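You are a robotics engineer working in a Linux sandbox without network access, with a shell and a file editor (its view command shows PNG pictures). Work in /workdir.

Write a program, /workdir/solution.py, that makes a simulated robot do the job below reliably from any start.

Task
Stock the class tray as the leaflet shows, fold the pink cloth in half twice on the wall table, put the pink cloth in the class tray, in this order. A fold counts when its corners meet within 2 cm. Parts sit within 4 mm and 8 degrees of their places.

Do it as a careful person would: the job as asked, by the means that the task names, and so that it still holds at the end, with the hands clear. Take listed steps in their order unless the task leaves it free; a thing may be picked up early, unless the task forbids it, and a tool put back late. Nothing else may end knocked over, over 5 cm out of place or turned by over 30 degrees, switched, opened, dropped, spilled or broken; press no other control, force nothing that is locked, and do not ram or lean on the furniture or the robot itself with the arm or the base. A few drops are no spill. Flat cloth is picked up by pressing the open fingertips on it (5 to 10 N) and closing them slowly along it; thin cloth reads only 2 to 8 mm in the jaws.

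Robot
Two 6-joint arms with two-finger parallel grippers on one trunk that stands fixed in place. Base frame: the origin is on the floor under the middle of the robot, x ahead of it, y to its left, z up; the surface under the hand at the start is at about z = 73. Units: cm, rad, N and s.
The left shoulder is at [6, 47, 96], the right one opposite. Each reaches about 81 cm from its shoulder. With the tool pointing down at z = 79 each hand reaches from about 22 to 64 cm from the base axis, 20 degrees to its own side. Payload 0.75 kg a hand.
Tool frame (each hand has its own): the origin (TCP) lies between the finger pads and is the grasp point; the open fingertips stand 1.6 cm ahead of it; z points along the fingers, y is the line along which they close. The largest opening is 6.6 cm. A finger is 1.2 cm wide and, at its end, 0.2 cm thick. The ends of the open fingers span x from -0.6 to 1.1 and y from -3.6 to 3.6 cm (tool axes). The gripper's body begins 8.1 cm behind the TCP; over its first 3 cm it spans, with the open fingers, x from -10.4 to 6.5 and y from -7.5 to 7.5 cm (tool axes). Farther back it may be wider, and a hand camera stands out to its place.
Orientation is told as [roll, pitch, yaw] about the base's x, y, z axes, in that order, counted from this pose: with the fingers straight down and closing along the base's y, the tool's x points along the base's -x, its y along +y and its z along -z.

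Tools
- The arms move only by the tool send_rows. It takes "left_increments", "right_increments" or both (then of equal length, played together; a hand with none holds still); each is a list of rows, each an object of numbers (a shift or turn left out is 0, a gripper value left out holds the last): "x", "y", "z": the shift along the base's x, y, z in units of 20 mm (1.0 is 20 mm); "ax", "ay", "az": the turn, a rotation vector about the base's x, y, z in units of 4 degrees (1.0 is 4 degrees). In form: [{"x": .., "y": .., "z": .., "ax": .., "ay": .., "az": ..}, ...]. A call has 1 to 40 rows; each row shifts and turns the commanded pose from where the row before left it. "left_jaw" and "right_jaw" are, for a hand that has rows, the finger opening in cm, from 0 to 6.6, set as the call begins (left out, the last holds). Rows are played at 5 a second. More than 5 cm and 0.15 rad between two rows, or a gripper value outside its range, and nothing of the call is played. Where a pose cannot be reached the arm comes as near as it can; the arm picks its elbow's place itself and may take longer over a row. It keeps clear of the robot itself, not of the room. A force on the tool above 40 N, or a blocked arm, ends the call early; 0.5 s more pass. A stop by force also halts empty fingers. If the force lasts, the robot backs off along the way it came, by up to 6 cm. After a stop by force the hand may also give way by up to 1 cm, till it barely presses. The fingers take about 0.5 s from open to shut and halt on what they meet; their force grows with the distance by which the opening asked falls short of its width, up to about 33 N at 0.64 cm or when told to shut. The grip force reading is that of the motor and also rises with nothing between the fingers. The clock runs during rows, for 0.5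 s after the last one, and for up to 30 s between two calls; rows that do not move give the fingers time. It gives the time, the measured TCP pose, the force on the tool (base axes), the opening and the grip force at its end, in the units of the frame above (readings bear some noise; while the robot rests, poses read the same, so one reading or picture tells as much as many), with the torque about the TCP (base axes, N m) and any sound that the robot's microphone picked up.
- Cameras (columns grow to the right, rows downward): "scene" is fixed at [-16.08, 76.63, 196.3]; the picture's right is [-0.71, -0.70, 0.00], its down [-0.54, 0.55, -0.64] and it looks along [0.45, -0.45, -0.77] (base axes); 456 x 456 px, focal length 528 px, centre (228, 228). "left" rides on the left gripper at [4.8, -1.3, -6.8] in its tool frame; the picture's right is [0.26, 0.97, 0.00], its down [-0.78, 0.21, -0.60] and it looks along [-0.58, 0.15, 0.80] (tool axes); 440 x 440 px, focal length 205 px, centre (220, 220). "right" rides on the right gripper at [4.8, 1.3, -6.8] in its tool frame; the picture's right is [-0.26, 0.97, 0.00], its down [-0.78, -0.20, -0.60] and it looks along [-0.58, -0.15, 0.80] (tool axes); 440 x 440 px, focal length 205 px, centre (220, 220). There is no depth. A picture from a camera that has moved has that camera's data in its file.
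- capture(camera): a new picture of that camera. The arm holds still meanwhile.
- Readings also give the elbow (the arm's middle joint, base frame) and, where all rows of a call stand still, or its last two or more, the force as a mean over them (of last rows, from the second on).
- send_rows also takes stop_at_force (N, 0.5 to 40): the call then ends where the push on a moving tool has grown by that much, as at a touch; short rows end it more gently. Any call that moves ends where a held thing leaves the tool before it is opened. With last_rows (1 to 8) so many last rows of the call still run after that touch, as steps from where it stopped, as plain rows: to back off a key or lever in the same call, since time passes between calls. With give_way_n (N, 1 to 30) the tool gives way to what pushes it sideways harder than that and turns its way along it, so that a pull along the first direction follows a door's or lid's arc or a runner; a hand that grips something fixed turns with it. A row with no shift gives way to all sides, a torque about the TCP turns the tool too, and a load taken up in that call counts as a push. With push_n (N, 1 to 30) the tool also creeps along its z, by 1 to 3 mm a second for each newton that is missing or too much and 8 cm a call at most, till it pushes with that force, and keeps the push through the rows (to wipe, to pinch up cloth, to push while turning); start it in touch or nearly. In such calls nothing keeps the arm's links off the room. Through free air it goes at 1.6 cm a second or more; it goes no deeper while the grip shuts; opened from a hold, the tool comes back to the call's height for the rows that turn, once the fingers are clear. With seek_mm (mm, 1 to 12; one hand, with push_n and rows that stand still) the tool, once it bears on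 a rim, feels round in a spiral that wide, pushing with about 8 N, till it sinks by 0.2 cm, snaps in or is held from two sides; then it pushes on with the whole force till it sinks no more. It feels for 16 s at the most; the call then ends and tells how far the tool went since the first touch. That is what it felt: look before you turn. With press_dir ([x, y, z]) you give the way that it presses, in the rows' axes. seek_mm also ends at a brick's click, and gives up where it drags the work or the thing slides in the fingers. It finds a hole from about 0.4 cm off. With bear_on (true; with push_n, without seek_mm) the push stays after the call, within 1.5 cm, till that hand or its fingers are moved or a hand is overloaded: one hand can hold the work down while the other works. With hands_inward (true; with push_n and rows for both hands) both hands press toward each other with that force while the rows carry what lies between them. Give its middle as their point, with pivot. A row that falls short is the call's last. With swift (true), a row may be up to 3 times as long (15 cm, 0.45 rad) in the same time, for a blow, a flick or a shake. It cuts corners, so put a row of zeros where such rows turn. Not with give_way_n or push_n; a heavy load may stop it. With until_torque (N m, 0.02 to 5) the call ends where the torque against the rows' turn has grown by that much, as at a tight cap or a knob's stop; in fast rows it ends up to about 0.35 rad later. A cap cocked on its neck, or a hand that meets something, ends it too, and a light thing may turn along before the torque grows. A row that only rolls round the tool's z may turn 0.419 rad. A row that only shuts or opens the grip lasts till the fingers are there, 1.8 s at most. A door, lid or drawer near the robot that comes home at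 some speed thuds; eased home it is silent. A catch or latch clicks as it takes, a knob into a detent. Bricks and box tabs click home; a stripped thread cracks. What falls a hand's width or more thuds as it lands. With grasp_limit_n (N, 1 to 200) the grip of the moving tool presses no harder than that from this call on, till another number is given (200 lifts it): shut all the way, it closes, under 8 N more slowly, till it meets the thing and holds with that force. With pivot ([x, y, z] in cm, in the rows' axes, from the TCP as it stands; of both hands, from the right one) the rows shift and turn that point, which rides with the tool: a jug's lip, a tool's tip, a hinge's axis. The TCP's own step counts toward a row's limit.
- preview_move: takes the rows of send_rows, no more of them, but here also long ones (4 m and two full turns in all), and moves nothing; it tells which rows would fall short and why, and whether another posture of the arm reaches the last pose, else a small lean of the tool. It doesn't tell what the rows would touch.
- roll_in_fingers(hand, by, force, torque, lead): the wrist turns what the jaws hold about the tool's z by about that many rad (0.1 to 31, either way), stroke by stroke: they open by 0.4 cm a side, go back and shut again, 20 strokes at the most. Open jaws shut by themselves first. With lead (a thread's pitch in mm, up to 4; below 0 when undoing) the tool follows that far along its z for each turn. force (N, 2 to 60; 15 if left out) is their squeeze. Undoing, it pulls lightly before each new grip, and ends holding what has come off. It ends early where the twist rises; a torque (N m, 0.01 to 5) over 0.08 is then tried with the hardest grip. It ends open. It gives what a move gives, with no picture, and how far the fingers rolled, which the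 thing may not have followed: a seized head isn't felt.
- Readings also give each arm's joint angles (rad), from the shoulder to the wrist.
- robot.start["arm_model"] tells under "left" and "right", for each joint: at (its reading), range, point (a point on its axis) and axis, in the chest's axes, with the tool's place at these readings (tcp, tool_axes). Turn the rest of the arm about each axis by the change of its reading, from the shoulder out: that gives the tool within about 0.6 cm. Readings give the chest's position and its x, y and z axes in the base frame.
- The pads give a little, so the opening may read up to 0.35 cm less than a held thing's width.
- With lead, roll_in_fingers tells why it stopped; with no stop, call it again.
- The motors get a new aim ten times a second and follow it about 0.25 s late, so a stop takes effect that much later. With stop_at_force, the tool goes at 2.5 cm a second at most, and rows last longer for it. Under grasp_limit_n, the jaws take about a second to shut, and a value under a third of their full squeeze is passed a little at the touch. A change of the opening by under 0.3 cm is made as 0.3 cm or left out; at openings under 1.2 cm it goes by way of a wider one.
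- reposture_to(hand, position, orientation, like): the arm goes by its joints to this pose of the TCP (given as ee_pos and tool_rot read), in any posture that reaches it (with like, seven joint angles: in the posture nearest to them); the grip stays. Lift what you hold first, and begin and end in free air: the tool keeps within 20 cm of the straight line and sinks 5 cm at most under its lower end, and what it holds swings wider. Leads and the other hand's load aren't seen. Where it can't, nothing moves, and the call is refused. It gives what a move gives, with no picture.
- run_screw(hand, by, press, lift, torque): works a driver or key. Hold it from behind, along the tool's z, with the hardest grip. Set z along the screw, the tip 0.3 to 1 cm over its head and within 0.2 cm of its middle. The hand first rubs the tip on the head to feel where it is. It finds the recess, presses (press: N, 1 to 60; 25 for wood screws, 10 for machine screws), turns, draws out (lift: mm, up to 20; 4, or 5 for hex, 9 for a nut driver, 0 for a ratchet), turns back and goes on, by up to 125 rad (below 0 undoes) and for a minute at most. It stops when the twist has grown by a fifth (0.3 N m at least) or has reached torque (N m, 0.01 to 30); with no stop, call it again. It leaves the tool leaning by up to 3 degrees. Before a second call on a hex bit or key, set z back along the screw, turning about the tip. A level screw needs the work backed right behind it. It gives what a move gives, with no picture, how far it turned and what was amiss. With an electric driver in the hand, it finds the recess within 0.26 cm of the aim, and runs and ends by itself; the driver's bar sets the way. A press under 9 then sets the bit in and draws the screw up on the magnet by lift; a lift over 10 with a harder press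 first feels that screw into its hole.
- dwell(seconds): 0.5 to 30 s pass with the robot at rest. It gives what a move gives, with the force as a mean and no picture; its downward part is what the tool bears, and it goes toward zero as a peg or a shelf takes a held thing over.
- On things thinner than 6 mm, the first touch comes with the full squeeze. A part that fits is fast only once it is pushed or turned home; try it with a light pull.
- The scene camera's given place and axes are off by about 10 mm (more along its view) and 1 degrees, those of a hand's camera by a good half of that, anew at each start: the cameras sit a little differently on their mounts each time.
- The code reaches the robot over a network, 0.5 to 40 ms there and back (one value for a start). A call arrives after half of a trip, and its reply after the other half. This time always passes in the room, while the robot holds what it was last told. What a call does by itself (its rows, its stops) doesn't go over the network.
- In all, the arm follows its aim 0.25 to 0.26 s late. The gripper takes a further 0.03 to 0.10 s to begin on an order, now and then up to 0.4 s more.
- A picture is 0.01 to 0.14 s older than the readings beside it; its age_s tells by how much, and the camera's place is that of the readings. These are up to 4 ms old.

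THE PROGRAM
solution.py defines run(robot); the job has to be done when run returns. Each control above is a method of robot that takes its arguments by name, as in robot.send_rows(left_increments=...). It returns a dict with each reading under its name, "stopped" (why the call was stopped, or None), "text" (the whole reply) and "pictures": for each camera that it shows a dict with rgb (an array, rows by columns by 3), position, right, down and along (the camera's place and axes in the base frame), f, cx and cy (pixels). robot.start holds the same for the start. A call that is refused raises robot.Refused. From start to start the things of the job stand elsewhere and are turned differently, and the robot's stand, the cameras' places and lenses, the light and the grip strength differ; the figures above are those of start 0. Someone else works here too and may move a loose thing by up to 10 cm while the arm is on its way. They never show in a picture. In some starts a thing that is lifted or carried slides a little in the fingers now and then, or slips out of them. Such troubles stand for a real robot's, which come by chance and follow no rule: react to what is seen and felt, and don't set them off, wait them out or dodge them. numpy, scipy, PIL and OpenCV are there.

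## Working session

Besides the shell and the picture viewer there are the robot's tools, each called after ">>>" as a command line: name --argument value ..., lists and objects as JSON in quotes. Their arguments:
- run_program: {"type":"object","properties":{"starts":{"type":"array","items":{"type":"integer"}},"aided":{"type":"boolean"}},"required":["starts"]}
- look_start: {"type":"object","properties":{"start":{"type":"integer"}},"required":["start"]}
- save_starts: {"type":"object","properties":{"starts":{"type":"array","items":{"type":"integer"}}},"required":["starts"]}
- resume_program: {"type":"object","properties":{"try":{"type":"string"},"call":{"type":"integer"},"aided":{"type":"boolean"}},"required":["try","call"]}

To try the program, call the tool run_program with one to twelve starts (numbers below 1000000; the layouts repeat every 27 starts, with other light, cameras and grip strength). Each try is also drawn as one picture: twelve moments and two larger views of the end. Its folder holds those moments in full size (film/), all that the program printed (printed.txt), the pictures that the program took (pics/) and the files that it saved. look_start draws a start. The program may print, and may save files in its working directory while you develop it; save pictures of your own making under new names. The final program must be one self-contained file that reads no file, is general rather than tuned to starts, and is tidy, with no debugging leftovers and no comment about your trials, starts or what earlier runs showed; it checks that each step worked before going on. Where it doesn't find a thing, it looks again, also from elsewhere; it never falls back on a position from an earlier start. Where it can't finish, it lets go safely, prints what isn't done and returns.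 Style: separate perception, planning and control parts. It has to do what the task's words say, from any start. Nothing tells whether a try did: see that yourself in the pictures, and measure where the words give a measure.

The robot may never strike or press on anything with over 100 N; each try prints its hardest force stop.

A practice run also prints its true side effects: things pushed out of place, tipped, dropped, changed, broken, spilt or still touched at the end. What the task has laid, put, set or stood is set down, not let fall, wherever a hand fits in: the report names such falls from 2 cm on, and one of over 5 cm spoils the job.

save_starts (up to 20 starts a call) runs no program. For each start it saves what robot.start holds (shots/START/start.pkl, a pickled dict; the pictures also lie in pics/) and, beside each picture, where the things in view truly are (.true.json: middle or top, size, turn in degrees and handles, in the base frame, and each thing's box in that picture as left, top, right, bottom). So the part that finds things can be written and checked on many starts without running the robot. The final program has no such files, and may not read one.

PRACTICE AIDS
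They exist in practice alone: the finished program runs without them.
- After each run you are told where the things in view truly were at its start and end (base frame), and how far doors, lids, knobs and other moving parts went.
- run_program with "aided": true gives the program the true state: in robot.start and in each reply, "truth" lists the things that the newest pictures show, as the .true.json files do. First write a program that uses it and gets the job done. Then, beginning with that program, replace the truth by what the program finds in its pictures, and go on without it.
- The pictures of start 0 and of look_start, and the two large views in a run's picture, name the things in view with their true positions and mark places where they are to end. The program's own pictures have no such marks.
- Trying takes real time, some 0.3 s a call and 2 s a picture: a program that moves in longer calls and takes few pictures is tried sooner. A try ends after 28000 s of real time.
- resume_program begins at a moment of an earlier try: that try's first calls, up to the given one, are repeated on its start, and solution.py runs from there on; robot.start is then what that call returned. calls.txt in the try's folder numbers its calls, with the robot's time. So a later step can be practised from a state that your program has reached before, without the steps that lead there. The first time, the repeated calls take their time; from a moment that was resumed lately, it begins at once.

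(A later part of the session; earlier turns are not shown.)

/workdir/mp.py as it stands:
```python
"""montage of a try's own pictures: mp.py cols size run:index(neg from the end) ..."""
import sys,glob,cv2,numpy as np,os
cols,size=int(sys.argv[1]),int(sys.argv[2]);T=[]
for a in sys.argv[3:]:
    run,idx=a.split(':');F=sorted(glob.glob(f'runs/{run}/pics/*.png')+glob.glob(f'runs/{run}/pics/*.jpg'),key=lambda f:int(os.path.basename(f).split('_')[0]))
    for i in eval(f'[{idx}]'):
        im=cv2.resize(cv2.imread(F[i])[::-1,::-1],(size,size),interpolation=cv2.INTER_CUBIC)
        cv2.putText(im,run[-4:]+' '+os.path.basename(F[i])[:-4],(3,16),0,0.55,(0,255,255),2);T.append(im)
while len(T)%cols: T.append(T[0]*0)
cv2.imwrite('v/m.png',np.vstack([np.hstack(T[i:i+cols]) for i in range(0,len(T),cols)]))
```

View /workdir/v/m.png

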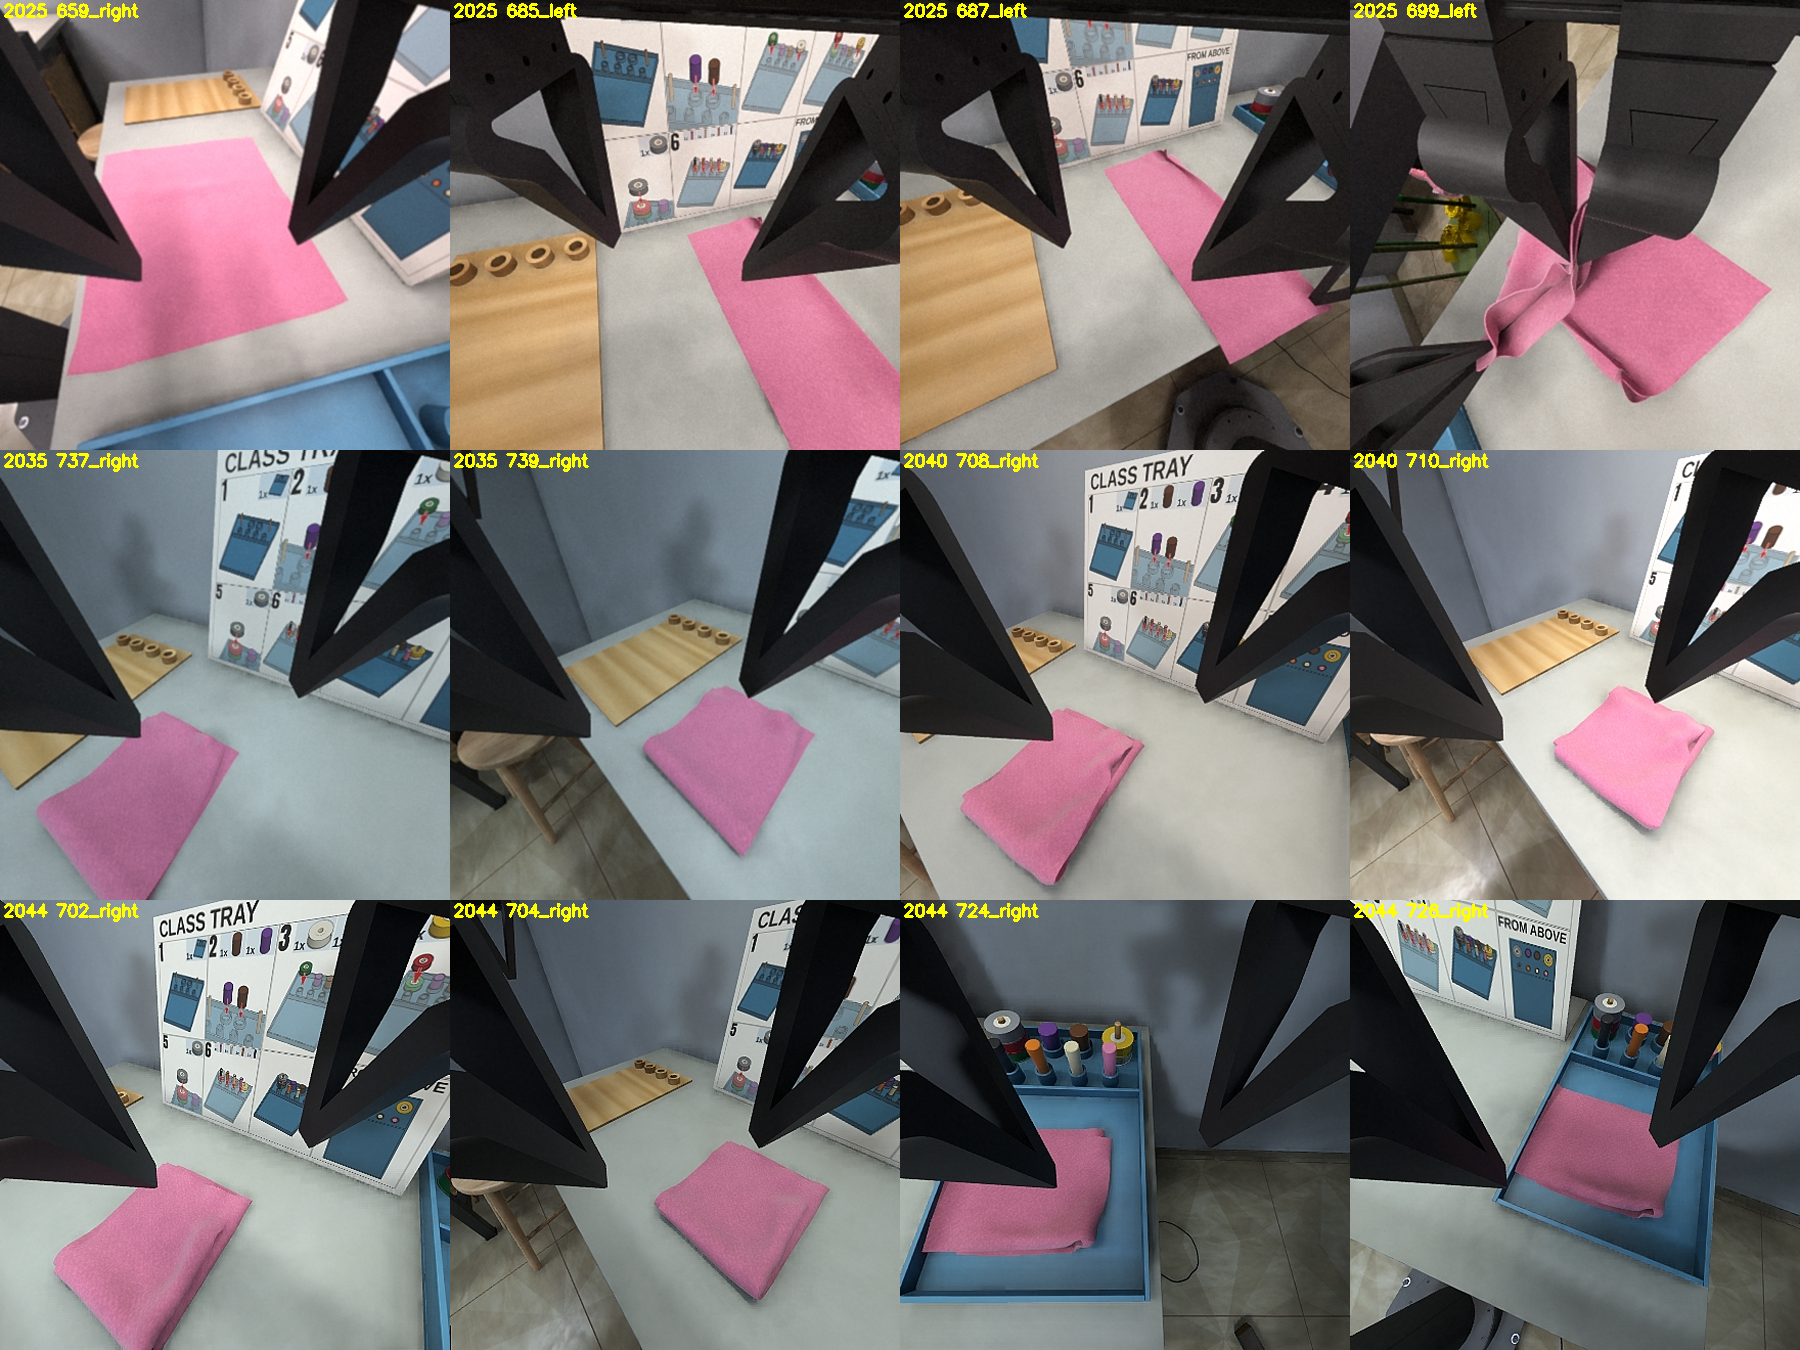

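```bash
cd /workdir && cat src/q_stock.py; for s in 2039 2041; do ls runs/092_start$s/pics/*.png | wc -l; done; python mp.py 6 300 092_start2039:-60,-56,-52,-48,-44,-40,-36,-30,-24,-18,-8,-1 092_start2041:-60,-56,-52,-48,-44,-40,-36,-30,-24,-18,-8,-1
```

```text
# ======================================================================================
# The job: stocking the tray
# ======================================================================================

DIP_JOINTS = [WAIST, SHOULDER, WRIST]
SEARCH_PATTERN = [(0, 0), (0, 0), (-0.15, 0), (0.15, 0), (0, 0.15), (0, -0.15), (0, 0), (-0.25, 0), (0.25, 0)]


class Stocker:
    """Brings the parts to the tray; the left hand sets each down for the right one in the middle of the table."""

    def __init__(self, station):
        self.station, self.room = station, station.room
        self.left, self.right = station.arms
        self.last_seen = None

    def stock(self, part):
        self.last_seen, troubles = None, []
        for _ in range(14):
            if part.colour not in self.room.parts:
                self.station.look_for(part, self.last_seen)
            try:
                if self.advance(self.room.parts[part.colour]):
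                    return
            except Trouble as trouble:
                say('TROUBLE', G['r'].n, part, trouble)  #D
                troubles.append(str(trouble))
                self.room.parts.pop(part.colour, None)
                self.station.let_go()
                if len(troubles) > 5:
                    break
        raise Trouble(troubles[-1] if troubles else f"the {part} could not be stood up")

    def advance(self, part):
        """Take the part one step nearer to its place; true once it sits there."""
        room, self.last_seen = self.room, part.centre
        if room.is_seated(part):
            room.stocked.append(room.parts.pop(part.colour))
            return True
        if part.upright:
            grasp = plan_closely(plan_carry, self.right.kinematics, room, part, [(0, room.seated(part))], release_heights(part))
            if grasp.pose:
                held = self.pick(self.right, part, grasp)
                return held is not None and self.insert(held)
        if not (self.shift(part, self.relay(part)) or self.clear_way_to(part)):
            raise Trouble(f"no hand can get at the {part}")
        return False

    def shift(self, part, goals):
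        """Go to bring a part to one of the goals; false if no hand can."""
        grasps = {arm: plan_closely(plan_carry, arm.kinematics, self.room, part, goals) for arm in self.station.arms}
        arm, grasp = min(grasps.items(), key=lambda choice: choice[1].cost)
        if grasp.pose and self.pick(arm, part, grasp):
            self.put_down(arm, goals)
        return grasp.pose is not None

    def clear_way_to(self, part):
        """Set the nearest neighbour aside on the board."""
        gaps = {other: norm(other.centre - part.centre) for other in self.room.parts.values() if other is not part}
        for other in sorted(gaps, key=gaps.get) if self.room.board else ():
            if gaps[other] < 14 and self.shift(other, relay_goals(other, spare_spot(self.room, other))):
                return True
        return False

    def relay(self, part):
        """Spools catch in cloth, so they go beside it; tubes and pots go on it, where they cannot roll."""
        if part.kind is SPOOL:
            return relay_goals(part, bare_spot(self.room)[0])
        return relay_goals(part, relay_spot(self.room, [arm.kinematics.shoulder for arm in self.station.arms], part))

    def sight(self, arm, part, radius):
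        view = arm.look()
        seen = refit_part(part, view, radius)
        dbg(arm, 'sight', seen or part)  #D
        if seen is None:
            raise Trouble(f"the {part} is not where it was")
        return seen if seen.upright else self.room.settled(with_cap_found(seen, [view]), view.camera.p)

    def pick(self, arm, part, grasp):
        """Take a part and lift it a little; gives it in the tool's frame, or None if the grasp needs new thought."""
        say('pick', arm.side, part, part.centre, part.axis, desc(grasp))  #D
        self.station.travel(arm, grasp.pose.shifted(-5 * grasp.pose.R[:, 2]), jaw=6.6)
        seen = self.sight(arm, part, 3.0)
        if norm(seen.centre - part.centre) > 1.2 or seen.axis @ part.axis < 0.95:
            self.room.parts[part.colour] = seen
            return None
        pose = grasp.pose.shifted(seen.centre - part.centre)
        arm.move(raised(pose), pose.shifted(3.0 * UP), step=2.0, jaw=grasp.opening)
        seen = self.sight(arm, seen, 1.5)
        pose = grasp.pose.turned(np.cross(part.axis, seen.axis) * (not part.upright), part.centre).shifted(seen.centre - part.centre)
        arm.move(pose.shifted(0.15 * UP), step=1.2)
        for _ in range(2):
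            if norm(arm.pose(PAD) - pose(PAD)) > 0.18:
                arm.nudge(PAD, pose(PAD))
        say('  at', arm.pose.p - pose.p)  #D
        arm.jaws(0.0, 6, grasp_limit_n=7)
        arm.jaws(0.0, grasp_limit_n=200)
        say('  width', arm.width, arm.reply[arm.side + '_gripper_force'], arm.pose.p - pose.p)  #D
        held = seen.moved(arm.pose.inverse())
        if not (self.holds(arm, part) and arm.move(arm.pose.shifted(2 * UP), step=1.0)):
            raise Trouble(f"the fingers did not get hold of the {part}")
        arm.load = replace(held, centre=held.centre * [1, 0, 1], axis=unit(held.axis * [1, 0, 1]))
        del self.room.parts[part.colour]
        return arm.load

    @staticmethod
    def holds(arm, part):
        return abs(arm.width - 2 * part.kind.radius + 0.2) < 0.45

    def carry(self, arm, pose):
        try:
            self.station.travel(arm, pose, arm.load)
        finally:
            self.last_seen = arm.pose.p

    def feel(self, arm, screens=()):
        """Look at the held part, except where things may hide it; gives the view."""
        if not self.holds(arm, arm.load):
            raise Trouble(f"the {arm.load} slipped out of the fingers")
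        view = arm.look()
        found = refit_held(arm.load, view.without(screens))
        dbg(arm, 'held', found.moved(view.tool), norm(found.centre - arm.load.centre), found.centre)  #D
        if found.fit > 0.35:
            arm.load = found
        return view

    def put_down(self, arm, goals):
        """Set the held part down without pressing on it."""
        for _ in range(3):
            release = plan_closely(plan_release, arm.kinematics, self.room, arm.load, goals)
            if release.pose is None:
                raise Trouble(f"the {arm.load} cannot be set down as it is held")
            goal = arm.load.moved(release.pose)
            self.carry(arm, release.pose)
            arm.move(release.pose.shifted(2.5 * UP), step=2.0)
            self.feel(arm)
            pose = min(holding_poses(arm.load, goal, 5), key=lambda pose: pose.gap(release.pose)[1])
            if pose.gap(release.pose)[1] < 0.15:
                break
        arm.move(pose.shifted(0.9 * UP), step=1.0)
        middle = arm.load.centre
        for _ in range(3):
            above = (arm.pose(middle) - goal.centre)[2]
            if above > 0.35:
                arm.nudge(middle, arm.pose(middle) - (above - 0.2) * UP)
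        say('  down', arm.pose.p - pose.p, arm.force)  #D
        self.room.parts[goal.colour] = replace(goal, centre=arm.pose(middle) - (arm.pose(middle) - goal.centre) * UP)
        self.station.release(arm, release.opening)

    def refit_tray(self, view, stock, reaches):
        """False if the tray is not where it was."""
        tray = fit_tray(self.room.tray, stock, view.without(self.room.parts.values()), reaches)
        if tray.fit > 0.4:
            self.room.tray = tray
        dbgtray(self.right, tray)  #D
        return tray.fit > 0.4

    def survey(self, reaches=(10, 6, 4, 3, 2, 2), screens=()):
        """Look at the part in the right hand and at the tray behind it."""
        view = self.feel(self.right, screens)
        return self.refit_tray(view.without([self.right.load.moved(view.tool)]), self.room.stocked, reaches)

    def insert(self, part):
        """Bring the held part into its place; true if it is seen to sit there."""
        arm, room = self.right, self.room
        for aside in SEARCH_PATTERN:
            release = self.hover(part)
            if release.pose is None:
                break
            if self.line_up(aside) and self.dip():
                self.lower(part.place[2] + max((release.pose(arm.load.foot) - room.seated(part).foot)[2], 0.25))
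                self.station.release(arm, release.opening)
                return self.check_seat(part)
        self.put_down(arm, self.relay(room.seated(part)))
        return False

    def foot_miss(self):
        """Where the held part's foot is, from the middle of its mouth, in the tray's axes."""
        return self.room.tray.pose.local(self.right.pose(self.right.load.foot)) - mouth_of(self.right.load)

    def lean(self):
        return norm(np.cross(self.right.pose.R @ self.right.load.axis, self.room.tray.pose.R[:, 2]))

    def hover(self, part):
        """Hold the part upright just above its mouth, in a way that will let the fingers go; gives that release."""
        arm, room, height = self.right, self.room, 0.9
        for _ in range(8):
            release = plan_closely(plan_release, arm.kinematics, room, arm.load, [(0, room.seated(part))], release_heights(part), arm.pose)
            miss = self.foot_miss()
            say('  hover', part, miss, 'lean', degrees(self.lean()), desc(release))  #D
            if release.pose is None:
                break
            turn = arm.pose.gap(release.pose)[1]
            if norm(miss[:2]) < 0.8 and 0.4 < miss[2] < 1.6 and self.lean() < 0.045 and turn < 0.2:
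                return release
            if miss[2] < 0.4 and norm(miss[:2]) < 3:
                arm.move(arm.pose.shifted((1.4 - miss[2]) * UP), step=1.0)
            if norm(miss[:2]) > 3 or turn > 0.3:
                self.carry(arm, release.pose)
                if not self.survey((20, 14, 10, 8, 6, 4, 3, 2, 2)):
                    self.station.look_for_tray(arm.load)
            else:
                pose = release.pose.shifted(room.tray.pose(mouth_of(part) + height * UP) - release.pose(arm.load.foot))
                arm.move(pose.shifted(0.8 * UP), pose, step=1.5)
                self.survey()
                height += np.clip(0.9 - self.foot_miss()[2], -0.3, 0.7)
        return Move()

    def line_up(self, aside):
        """Shift the part until a turn of the shoulder alone would lead its foot into the mouth."""
        arm = self.right
        for _ in range(4):
            for attempt in range(4):
                if self.foot_miss()[2] < 0.15 or self.lean() > 0.075:
                    return False
                turns = arm.turns_to(arm.load.foot, self.room.tray.pose(mouth_of(arm.load) + [*aside, 0]), DIP_JOINTS)
                turns[SHOULDER] = 0.0
                off = norm(arm.kinematics.forward(arm.q + arm.offsets + turns)(arm.load.foot) - arm.pose(arm.load.foot))
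                say('    off', off)  #D
                if off < (0.06 if attempt else 0.1):
                    break
                arm.turn(turns)
            if attempt == 0:
                break
            self.survey()
        return True

    def dip(self):
        """Lower the lined-up part; true if its foot is seen to have entered the mouth."""
        arm, part, tray = self.right, self.right.load, self.room.tray.pose
        slant = arm.turns_to(part.foot, tray(mouth_of(part) - 0.4 * UP), DIP_JOINTS) * np.eye(6)[SHOULDER]
        onward = arm.turns_to(part.foot, arm.pose(part.foot) - 0.55 * UP, DIP_JOINTS)
        arm.turn(slant / 3, slant * 2 / 3, slant, slant, slant + onward, free=False)
        say('  dipped', self.foot_miss(), arm.force)  #D
        if self.foot_miss()[2] > 0.15 or -0.6 < self.foot_miss()[2] < -0.2:
            arm.turn(onward, 1.5 * onward, free=False)
        cup = replace(part, centre=tray(mouth_of(part) + (0.2 - part.kind.half) * UP), axis=tray.R[:, 2])
        self.survey(screens=[] if part.kind is SPOOL else [cup])
        miss = self.foot_miss()
        say('  PECK', part.kind.name, miss, 'IN' if miss[2] < -0.4 and norm(miss[:2]) < 0.55 else 'blocked', arm.force)  #D
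        return miss[2] < -0.4 and norm(miss[:2]) < 0.55

    def lower(self, level):
        """Slide the part down its hole or peg until its foot is at this level of the tray."""
        arm, tray = self.right, self.room.tray.pose
        now = arm.load.moved(arm.pose)
        start = arm.pose.turned(np.cross(now.axis, tray.R[:, 2]), now.foot).shifted(tray(np.r_[now.place[:2], level]) - now.foot)
        for _ in range(6):
            height = tray.local(arm.pose(arm.load.foot))[2]
            if height < level + 0.25:
                return
            arm.move(start.shifted(max(height - 2.0 - level, 0) * tray.R[:, 2]), step=0.7)
            say('  lower', tray.local(arm.pose(arm.load.foot)) - [*arm.load.place[:2], level], arm.force)  #D
            if tray.local(arm.pose(arm.load.foot))[2] > height - 0.1:
                return

    def check_seat(self, part):
        room, view = self.room, self.right.look()
        G['part'] = room.seated(part); G['t'] = None  #D
        self.refit_tray(view.without([room.seated(part)]), room.stocked, (12, 8, 6, 4, 3, 2, 2))
        seen = fit_part(room.seated(part), [view], [8, 8, 8, 40, 40, 40], (4, 3, 2, 2))
        dbg(self.right, 'seated', seen, room.tray.pose.local(seen.foot) - part.place, part_quality(seen, [view]));dbgtray(self.right, room.tray)  #D
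        if part_quality(seen, [view]) < 0.15 or not room.is_seated(seen):
            raise Trouble(f"the {part} did not go home")
        room.stocked.append(part)
        return True


417
570
```

View /workdir/v/m.png

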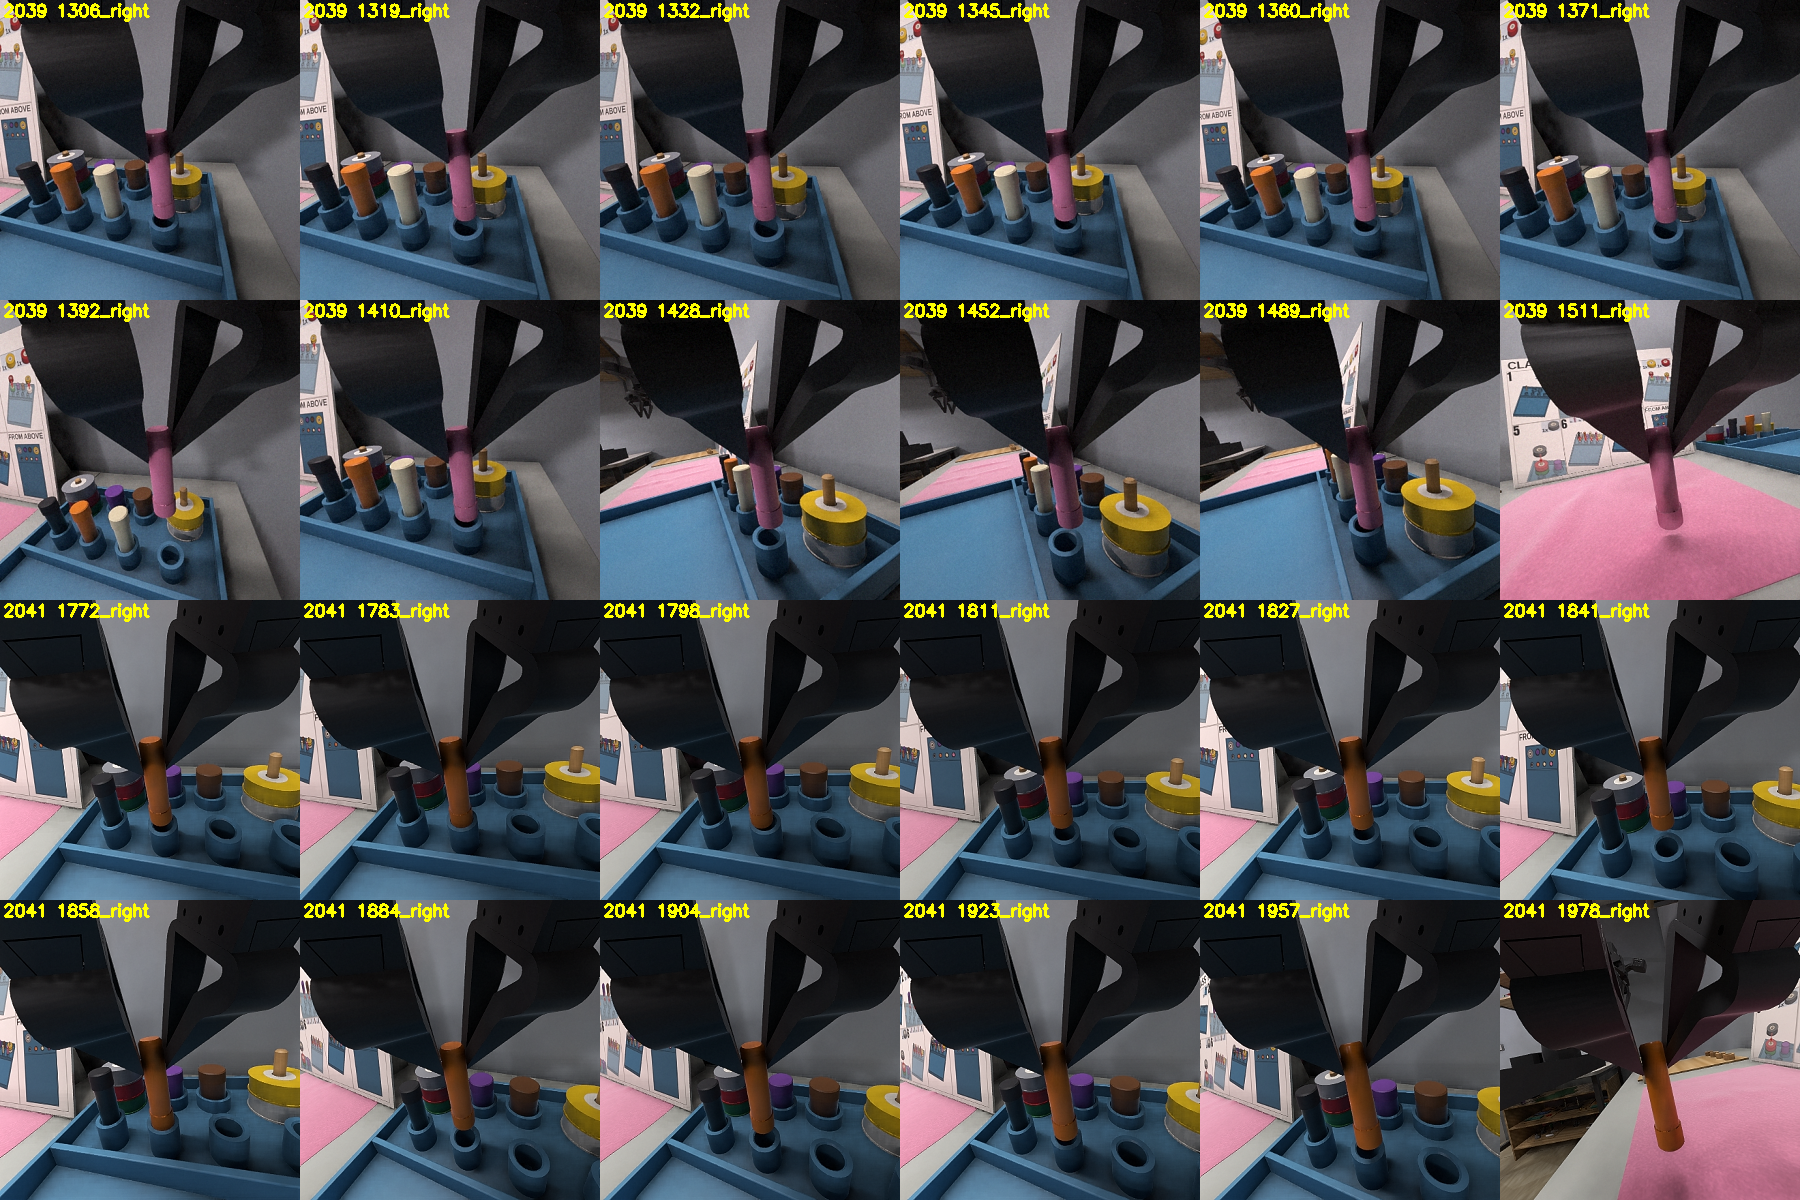

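```bash
cd /workdir && cat src/d_parts.py
```

```text
# ======================================================================================
# Perception: spools, tubes and pots
# ======================================================================================

@dataclass(frozen=True)
class Kind:
    """A round thing: sections (radius, from, to) along its axis, and circles drawn on its faces."""
    name: str
    sections: tuple
    circles: tuple = ()

    @property
    def radius(self):
        return self.sections[-1][0]

    @property
    def half(self):
        return self.sections[-1][2]


SPOOL = Kind("spool", ((2.28, -0.9, 0.9),), (1.105, 0.47))
TUBE = Kind("tube", ((0.77, -3.4, 2.0), (0.873, 2.0, 3.4)))
POT = Kind("pot", ((1.23, -2.1, 0.85), (1.33, 0.85, 2.1)))


@dataclass(eq=False)
class Part:
    """`tone` is brightness against the table, redness and blueness; `place` is the foot's in the tray."""
    colour: str
    kind: Kind
    tone: tuple
    place: tuple
    centre: np.ndarray = None
    axis: np.ndarray = None
    fit: float = 0.0

    def __str__(self):
        return f"{self.colour} {self.kind.name}"

    @property
    def foot(self):
        return self.centre - self.kind.half * self.axis

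    @property
    def upright(self):
        return self.axis[2] > 0.8

    def solids(self):
        return [Cylinder(self.centre, self.axis, *section) for section in self.kind.sections]

    def hull(self, margin=0.0):
        rim = (self.kind.radius + margin) * circle(12)[:, :2] @ across(self.axis)
        return np.vstack([self.centre + rim + end * (self.kind.half + margin) * self.axis for end in (-1, 0, 1)])

    def moved(self, pose):
        return replace(self, centre=pose(self.centre), axis=pose.R @ self.axis)


def leaflet_parts():
    """The parts in the leaflet's order; places are (toward the rack, left, up) from the tray's middle."""
    return [Part("purple", POT, (-0.15, 0.44, 0.73), (14.03, 2.19, 0.5)),
            Part("brown", POT, (-0.5, 0.35, -0.26), (14.03, -2.19, 0.5)),
            Part("green", SPOOL, (-0.45, -0.64, -0.46), (13.54, 7.8, 0.5)),
            Part("white", SPOOL, (0.45, 0.02, 0.02), (13.54, -7.8, 0.5)),
            Part("red", SPOOL, (-0.45, 1.09, 0.13), (13.54, 7.8, 2.3)),
            Part("yellow", SPOOL, (0.0, 0.17, -1.18), (13.54, -7.8, 2.3)),
            Part("grey", SPOOL, (0.05, 0.0, 0.07), (13.54, 7.8, 4.1)),
            Part("black", TUBE, (-1.0, 0.0, 0.07), (8.26, 6.9, 0.5)),
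            Part("orange", TUBE, (-0.1, 0.53, -0.75), (8.26, 2.3, 0.5)),
            Part("cream", TUBE, (0.4, 0.05, -0.13), (8.26, -2.3, 0.5)),
            Part("pink", TUBE, (0.3, 0.46, 0.26), (8.26, -6.9, 0.5))]


def tones(rgb):
    logs = np.log(rgb + np.float32(6))
    return np.stack([logs.mean(-1), *chroma(rgb)], -1)


class TopView:
    """Views merged on one level as if seen from above; only what lies on that level comes out sharp."""

    CELL = 0.2

    def __init__(self, views, low, high, z):
        xs, ys = (np.arange(a, b, self.CELL) for a, b in zip(low[:2], high[:2]))
        self.points = np.stack([*np.meshgrid(xs, ys, indexing="ij"), np.full((len(xs), len(ys)), z)], -1)
        layers = []
        for view in views:
            pixels, distance = view.project(self.points), norm(self.points - view.camera.p, axis=2)
            seen = view.sees(pixels) & (distance < 55) & (view.camera.p[2] - z > 0.35 * distance)
            layers.append(np.where(seen[..., None], tones(view.sample(pixels)), np.float32(np.inf)))
        layers = np.array(layers)
        self.count = np.isfinite(layers[..., 0]).sum(0)
        rough = self.median(layers)
        for layer in layers:
            seen = np.isfinite(layer[..., 0])
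            if seen.sum() > 100:
                layer[..., 0] -= np.median(layer[seen, 0] - rough[seen, 0])
        self.tones = self.median(layers)
        self.tones[..., 0] -= np.median(self.tones[self.count > 0, 0]) if self.count.any() else 0

    def median(self, layers):
        ordered, count = np.sort(layers, 0), np.maximum(self.count, 1)[None, ..., None]
        both = np.take_along_axis(ordered, (count - 1) // 2, 0) + np.take_along_axis(ordered, count // 2, 0)
        return np.where(self.count[..., None] > 0, both[0] / 2, np.float32(0))

    def around(self, offsets):
        """The tones at these offsets from every cell."""
        rows, columns = self.count.shape
        padded = np.pad(self.tones, ((25, 25), (25, 25), (0, 0)), "edge")
        return np.array([padded[i:i + rows, j:j + columns] for i, j in np.round(offsets[:, :2] / self.CELL).astype(int) + 25])

    def patches(self, inner, outer):
        """How much each cell looks like the middle of an even patch that stands out, and the patch's tone."""
        inside, weights = self.around(inner), np.float32([1, 1.5, 1.5])
        tone = inside.mean(0)
        uneven = (abs(inside - tone) @ weights).mean(0)
        contrast = np.sqrt(np.minimum(abs(self.around(outer) - tone) @ weights, 0.8)).mean(0)
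        return np.where(self.count > 0, contrast - 0.8 * np.sqrt(uneven), -9), tone


def part_outline(part, eye):
    """Edge points seen from the eye: tangents, directions out of the part, and how they move if its body swells."""
    axis, sides = part.axis, across(part.axis)
    height = (eye - part.centre) @ axis
    away = eye - part.centre - height * axis
    spokes = circle(24)[:, :2] @ sides
    edges = []
    for radius, low, high in part.kind.sections:
        clear = radius < part.kind.radius
        for level, facing in ((low, -1), (high, 1)):
            if abs(level) == part.kind.half:
                open_face = (height - level) * facing > 0
                rim = spokes if open_face else spokes[spokes @ away > 1.2 * radius]
                outward = rim if open_face else np.tile(facing * axis, (len(rim), 1))
                edges += [(part.centre + level * axis + r * rim, np.cross(axis, rim), outward, clear * rim)
                          for r in (radius, *part.kind.circles[:2 * int(open_face)])]
        if norm(away) > 1.5 * radius:
            levels = np.arange(low + 0.25, high - 0.1, 0.35)[:, None] * axis
            for turn in np.array([1, -1]) * acos(radius / norm(away)):
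                side = np.tile(rot(axis * turn) @ unit(away), (len(levels), 1))
                edges.append((part.centre + levels + radius * side, np.tile(axis, (len(levels), 1)), side, clear * side))
    return [np.vstack(column) for column in zip(*edges)]


def part_edges(part, swell, view, reach):
    """How far each edge point is from the nearest edge in the picture, and how it moves with the part."""
    points, tangents, outward, swelling = part_outline(part, view.camera.p)
    points = points + swell * swelling
    pixels, normals = view.normals(points, tangents, outward)
    seen = view.sees(pixels)
    if seen.sum() < 8:
        return np.zeros((0, 7)), np.zeros(0), np.zeros(0)
    points, pixels, normals, swelling = points[seen], pixels[seen], normals[seen], swelling[seen]
    profiles = view.profiles(pixels, normals, reach)
    steepness = norm(rises(profiles), axis=2) / (profiles.mean((1, 2))[:, None] + 30)
    misses, strength = peaks(steepness, reach)
    slopes = view.slopes(points, normals)
    return (np.c_[slopes, np.cross(points - part.centre, slopes), (slopes * swelling).sum(1)], misses,
            np.clip((strength - 0.03) / 0.08, 0, 1))


def fit_part(part, views, stiffness, reaches=(4, 3, 2, 2)):
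    """The part moved onto its edges; `stiffness` holds it back in x, y, z and in turning about them.

    The clear body of a tube or pot looks thinner or thicker with the light, so its width is fitted too.
    """
    start, total = part, np.zeros(7)
    for reach in reaches:
        slopes, misses, weights = (np.concatenate(c) for c in zip(*[part_edges(part, total[6], v, reach) for v in views]))
        if len(misses) < 12:
            return replace(start, fit=0.0)
        step = robust_step(slopes, misses, weights / len(views), reach / 4, [*stiffness, 12 * reach], -total)
        total += step
        part = replace(start, centre=start.centre + total[:3], axis=rot(total[3:6]) @ start.axis)
    return replace(part, fit=np.mean(weights * np.exp(-0.5 * ((misses - slopes @ step) / 0.8) ** 2)))


def freedom(part):
    """How stiffly a resting part is held to its guess while it is fitted."""
    if not part.upright:
        return [0.5, 0.5, 3, 20, 20, 1]
    return [0.5, 0.5, 3] + [10 if part.kind is SPOOL else 60] * 3


def likeness(tone, part, shade=0.0, spread=0.25):
    """How like the part's a tone is, from 0 to 1; strong colours may come out paler or deeper."""
    hue = np.array(part.tone[1:])
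    miss = tone[..., 1:] - hue
    along = miss @ unit(hue)
    squares = (np.maximum((miss ** 2).sum(-1) - along ** 2, 0) / (0.05 + 0.05 * norm(hue)) ** 2
               + (along / (0.05 + 0.2 * norm(hue))) ** 2 + ((tone[..., 0] - part.tone[0] + shade) / spread) ** 2)
    return np.exp(-squares / 8)


def surface_likeness(part, views):
    """How well the surfaces that face the cameras have the part's colour."""
    kind, values = part.kind, []
    for view in views:
        toward = unit(view.camera.p - part.centre)
        facing = toward @ part.axis
        face = part.centre + np.sign(facing) * kind.half * part.axis
        spokes = circle(8)[:, :2] @ across(part.axis)
        side = (part.centre + 0.9 * kind.radius * unit(toward - facing * part.axis)
                + np.linspace(-0.8, 0.8, 8)[:, None] * kind.half * part.axis)
        level, spread = tones(np.median(view.rgb[::8, ::8][view.free[::8, ::8] > 0], 0))[0], 0.45
        if kind is SPOOL and abs(facing) > 0.4:
            level, spread = np.median(tones(view.sample(view.project(face + 0.85 * spokes)))[:, 0]) - 0.45, 0.12
        for points, shade, shown in ((face + (1.7 if kind is SPOOL else 0.45 * kind.radius) * spokes, 0, abs(facing) > 0.4),
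                                     (side, 0.3, abs(facing) < (0.4 if kind is SPOOL else 0.8))):
            pixels = view.project(points)
            if shown:
                values += list(likeness(tones(view.sample(pixels)) - [level, 0, 0], part, shade, spread)[view.sees(pixels)])
    return np.mean(values) if values else 0.0


def likely_places(views, kind, low, high, floors, lying=True):
    """Maps of how well a part of this kind fits, standing and lying: (top view, axis, scores, tones)."""
    radius, maps = kind.radius, []
    for floor in floors:
        top = TopView(views, low, high, floor + 2 * kind.half)
        if kind is SPOOL:
            scores, tone = top.patches(1.7 * circle(12), (radius + 0.5) * circle(16))
            label = top.around(0.85 * circle(8))[..., 0]
            scores += np.clip(label.mean(0) - 2 * label.std(0) - top.tones[..., 0], -0.2, 0.3)
            tone[..., 0] -= label.mean(0) - 0.45
        else:
            scores, tone = top.patches(np.vstack([(radius - 0.4) * circle(8), np.zeros(3)]), (radius + 0.4) * circle(12))
        maps.append((top.points - kind.half * UP, UP, scores, tone))
    if lying and kind is not SPOOL:
        top = TopView(views, low, high, np.mean(floors) + radius)
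        spine = np.linspace(-1, 1, 5) * (kind.half - 0.6)
        inner = np.array([(s, t * (radius - 0.5), 0) for s in spine for t in (-1, 1)])
        outer = np.array([(s, t * (radius + 0.6), 0) for s in spine[::2] for t in (-1, 1)]
                         + [(s * (kind.half + 0.8), t * 0.4, 0) for s in (-1, 1) for t in (-1, 1)])
        for angle in np.arange(12) * pi / 12:
            maps.append((top.points, heading(angle), *top.patches(inner @ rot_z(angle).T, outer @ rot_z(angle).T)))
    return maps


def guesses(part, maps, count=2):
    """The most likely standing and the most likely lying poses of a part."""
    found = {True: [], False: []}
    for points, axis, scores, tone in maps:
        lying = axis[2] < 0.5
        scores = scores * likeness(tone, part, 0.2 * lying, 0.15 if part.kind is SPOOL else 0.3)
        cells = np.argwhere((scores == cv2.dilate(scores, np.ones((9, 9)))) & (scores > 0.05))
        found[lying] += [replace(part, centre=points[i, j], axis=axis, fit=scores[i, j]) for i, j in cells]
    chosen = []
    for group in found.values():
        kept = []
        for guess in sorted(group, key=lambda g: -g.fit):
            if len(kept) < count and all(norm(guess.centre - other.centre) > 1.5 for other in kept):
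                kept.append(guess)
        chosen += kept
    return chosen


def nearest_views(views, point, count=6):
    seeing = [view for view in views if view.sees(view.project(point + circle(4))).sum() > 2]
    return sorted(seeing, key=lambda view: norm(view.camera.p - point))[:count]


def part_quality(part, views):
    return part.fit * surface_likeness(part, views)


def find_part(part, maps, views):
    """The pose of a part that the views bear out best, or None."""
    best, best_score = None, 0.35
    for guess in guesses(part, maps):
        near = nearest_views(views, guess.centre)
        if near:
            reach = max(4, round(0.4 * near[0].f / norm(near[0].camera.p - guess.centre)))
            found = fit_part(guess, near, freedom(guess), (reach, 4, 3, 2, 2))
            score = 0.5 * guess.fit + part_quality(found, near)
            if score > best_score:
                best, best_score = found, score
    return best if best is None or best.upright else with_cap_found(best, nearest_views(views, best.centre, 3))


def refit_part(part, view, radius):
    """A part that should lie within the radius of where it is thought to be, fitted anew in one view."""
    floor = part.centre[2] - (part.kind.half if part.upright else part.kind.radius)
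    maps = [m for m in likely_places([view], part.kind, part.centre - radius, part.centre + radius, [floor], not part.upright)
            if m[1] @ part.axis > 0.95 or m[1] @ part.axis < -0.95]
    starts = [part] + [replace(part, centre=guess.centre) for guess in guesses(part, maps)]
    scale = view.f / norm(view.camera.p - part.centre)
    reaches = [max(2, round(reach * scale)) for reach in (0.5, 0.35, 0.25, 0.15, 0, 0)]
    fits = [fit_part(start, [view], freedom(part), reaches) for start in starts]
    fits = [fit for fit in fits if fit.fit > 0.35 and abs(fit.centre[2] - part.centre[2]) < 0.8]
    best = max(fits, key=lambda fit: part_quality(fit, [view]), default=None)
    return best if best and part_quality(best, [view]) > 0.2 else None


def refit_held(held, view):
    """A part between the fingers, fitted anew; both are in the tool's frame. It may have slid or turned."""
    inner = copy(view)
    inner.camera = view.tool.inverse() @ view.camera
    best = fit_part(held, [inner], [5, 5, 5, 60, 60, 60], (3, 2, 2))
    if best.fit < max(0.55, held.fit - 0.12):
        starts = [held.moved(Pose([0, 0, 0]).turned([0, turn, 0], PAD).shifted(slide * held.axis))
                  for turn in (-0.3, -0.15, 0, 0.15, 0.3) for slide in (0, -0.5, -1.0)]
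        slid = max((fit_part(start, [inner], [1.5, 5, 1.5, 40, 10, 40], (6, 4, 3, 2, 2)) for start in starts),
                   key=lambda part: part.fit)
        if slid.fit > best.fit + 0.1:
            return slid
    return best


def with_cap_found(part, views):
    """A lying part, turned end for end if its wider end is then better matched."""
    ends = [fit_part(replace(part, axis=way * part.axis), views, freedom(part), (3, 2, 2)) for way in (1, -1)]
    return max(ends, key=lambda end: end.fit)
```

```bash
cd /workdir && grep -n 'with_cap_found\|upright' src/[e-p]_*.py | cut -c1-170; sed -n '/^def holding_poses/,/^def plan_closely/p;/^def relay_goals/,/^def [a-z_]*(/p' src/h_plan.py; python - <<'E'
import glob,os
for s in (2039,2041):
    L=[l.split() for l in open(f'/workdir/runs/092_start{s}/calls.txt')]
    F=sorted(glob.glob(f'/workdir/runs/092_start{s}/pics/*.png'),key=lambda f:int(os.path.basename(f).split('_')[0]))
    print(s,[(i,os.path.basename(f)[:-9]) for i,f in enumerate(F) if 'left' in f][-22:])
E
```

```text
src/h_plan.py:115:    if part.upright:
src/h_plan.py:126:    if thorough and not part.upright:
src/h_plan.py:128:    for frame, shift, skew in product(spins(part, 5 if thorough and part.upright else 10), shifts, skews):
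src/h_plan.py:150:            rise = max((0.75 if part.upright else 0.2) - distances(floors, tips).min(), 0)
src/h_plan.py:152:            bite = (lifted(hand_points(0)[:16]) - part.centre)[:, 2].min() - (0.4 if part.upright else -0.2) * min(kind.half, 1)
src/h_plan.py:153:            if bite < 0 or (part.upright and kind is not SPOOL):
src/h_plan.py:162:    if not goal.upright:
src/h_plan.py:173:        for pose in holding_poses(held, goal, 5 if thorough and goal.upright else 10):
src/h_plan.py:197:    for pitch in np.radians(np.arange(-20, 56, 5) if part.upright else np.arange(40, 141, 5 if thorough else 10)):
src/h_plan.py:199:        cost = grasp.cost + 3 * (pitch - BEST_PITCH[part.kind]) ** 2 * part.upright
src/h_plan.py:243:    if not part.upright:
def holding_poses(held, goal, step=10):
    """Tool poses that bring a held part (given in the tool's frame) to the goal."""
    frame = axis_frame(held.axis)
    if not goal.upright:
        side = unit(np.cross(held.axis, np.cross([0, 1, 0], held.axis)))
        frame = np.c_[np.cross(side, held.axis), side, held.axis]
    return [Pose(goal.centre - spin @ frame.T @ held.centre, spin @ frame.T) for spin in spins(goal, step)]


def plan_release(kinematics, room, held, goals, heights=(0.0,), present=None, thorough=False):
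    """The best pose for letting go at one of the goals (cost, part); the part may be let go a little high."""
    obstacles, moves = room.obstacles(held), []
    floors = [Box(floor.pose.shifted(-0.25 * UP), -floor.half, floor.half) for floor in room.floors()]
    for goal_cost, goal in goals:
        for pose in holding_poses(held, goal, 5 if thorough and goal.upright else 10):
            cost = goal_cost + posture_cost(kinematics, pose)
            if present and norm(present.p - pose.p) < 12:
                cost += min(10 * present.gap(pose)[1], 2.0)
            for height, spare in product(heights, (2.1, 0.8)) if cost < np.inf else ():
                opening, raised = min(2 * held.kind.radius + spare, 6.6), pose.shifted(height * UP)
                gap = clearance(raised, opening, obstacles, floors)
                fall_cost = 2 * height + 40 * (height > 2)
                moves.append(Move(cost + crowding_cost(gap) + fall_cost + 0.3 * (2.1 - spare), raised, opening))
    return best_move(moves)


def mouth_of(part):
    """Where the part's foot enters its cup or meets its peg, in the tray's frame."""
    return np.r_[part.place[:2], MOUTHS[part.kind]]


def release_heights(part):
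    return (0.0, 0.6, 1.2, 1.7, 2.4) if part.kind is SPOOL else (0.0,)


def plan_carry(kinematics, room, part, goals, heights=(0.0,), thorough=False):
    """The grasp that suits both where the part is and where it is to go."""
    moves = []
    for pitch in np.radians(np.arange(-20, 56, 5) if part.upright else np.arange(40, 141, 5 if thorough else 10)):
        grasp = plan_grasp(kinematics, room, part, pitch, thorough)
        cost = grasp.cost + 3 * (pitch - BEST_PITCH[part.kind]) ** 2 * part.upright
        if cost < best_move(moves).cost:
            release = plan_release(kinematics, room, part.moved(grasp.pose.inverse()), goals, heights, thorough=thorough)
            moves.append(grasp._replace(cost=cost + release.cost))
    return best_move(moves)


def plan_closely(plan, kinematics, room, *details):
def relay_goals(part, spot):
    """Standing on the spot, or else lying there, best with the cap toward the robot."""
    goals = [(0.0, replace(part, centre=spot + part.kind.half * UP, axis=UP))]
    if not part.upright:
        goals += [(10 + 2 * turn ** 2, replace(part, centre=spot + part.kind.radius * UP, axis=heading(pi + turn)))
                  for turn in np.radians(np.arange(-180, 180, 20))]
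    return goals


def looks_round(kinematics, room, point):
2039 [(108, '428'), (109, '436'), (134, '527'), (135, '529'), (136, '537'), (144, '567'), (145, '569'), (146, '578'), (154, '609'), (155, '611'), (156, '619'), (158, '631'), (159, '633'), (160, '635'), (161, '638'), (162, '640'), (163, '642'), (164, '651'), (166, '666'), (167, '668'), (168, '670'), (169, '672')]
2041 [(46, '154'), (55, '193'), (56, '195'), (57, '203'), (67, '247'), (68, '249'), (69, '258'), (77, '290'), (78, '292'), (79, '302'), (86, '334'), (87, '336'), (88, '344'), (96, '376'), (97, '378'), (98, '387'), (106, '421'), (107, '423'), (108, '430'), (118, '473'), (119, '475'), (120, '485')]
```

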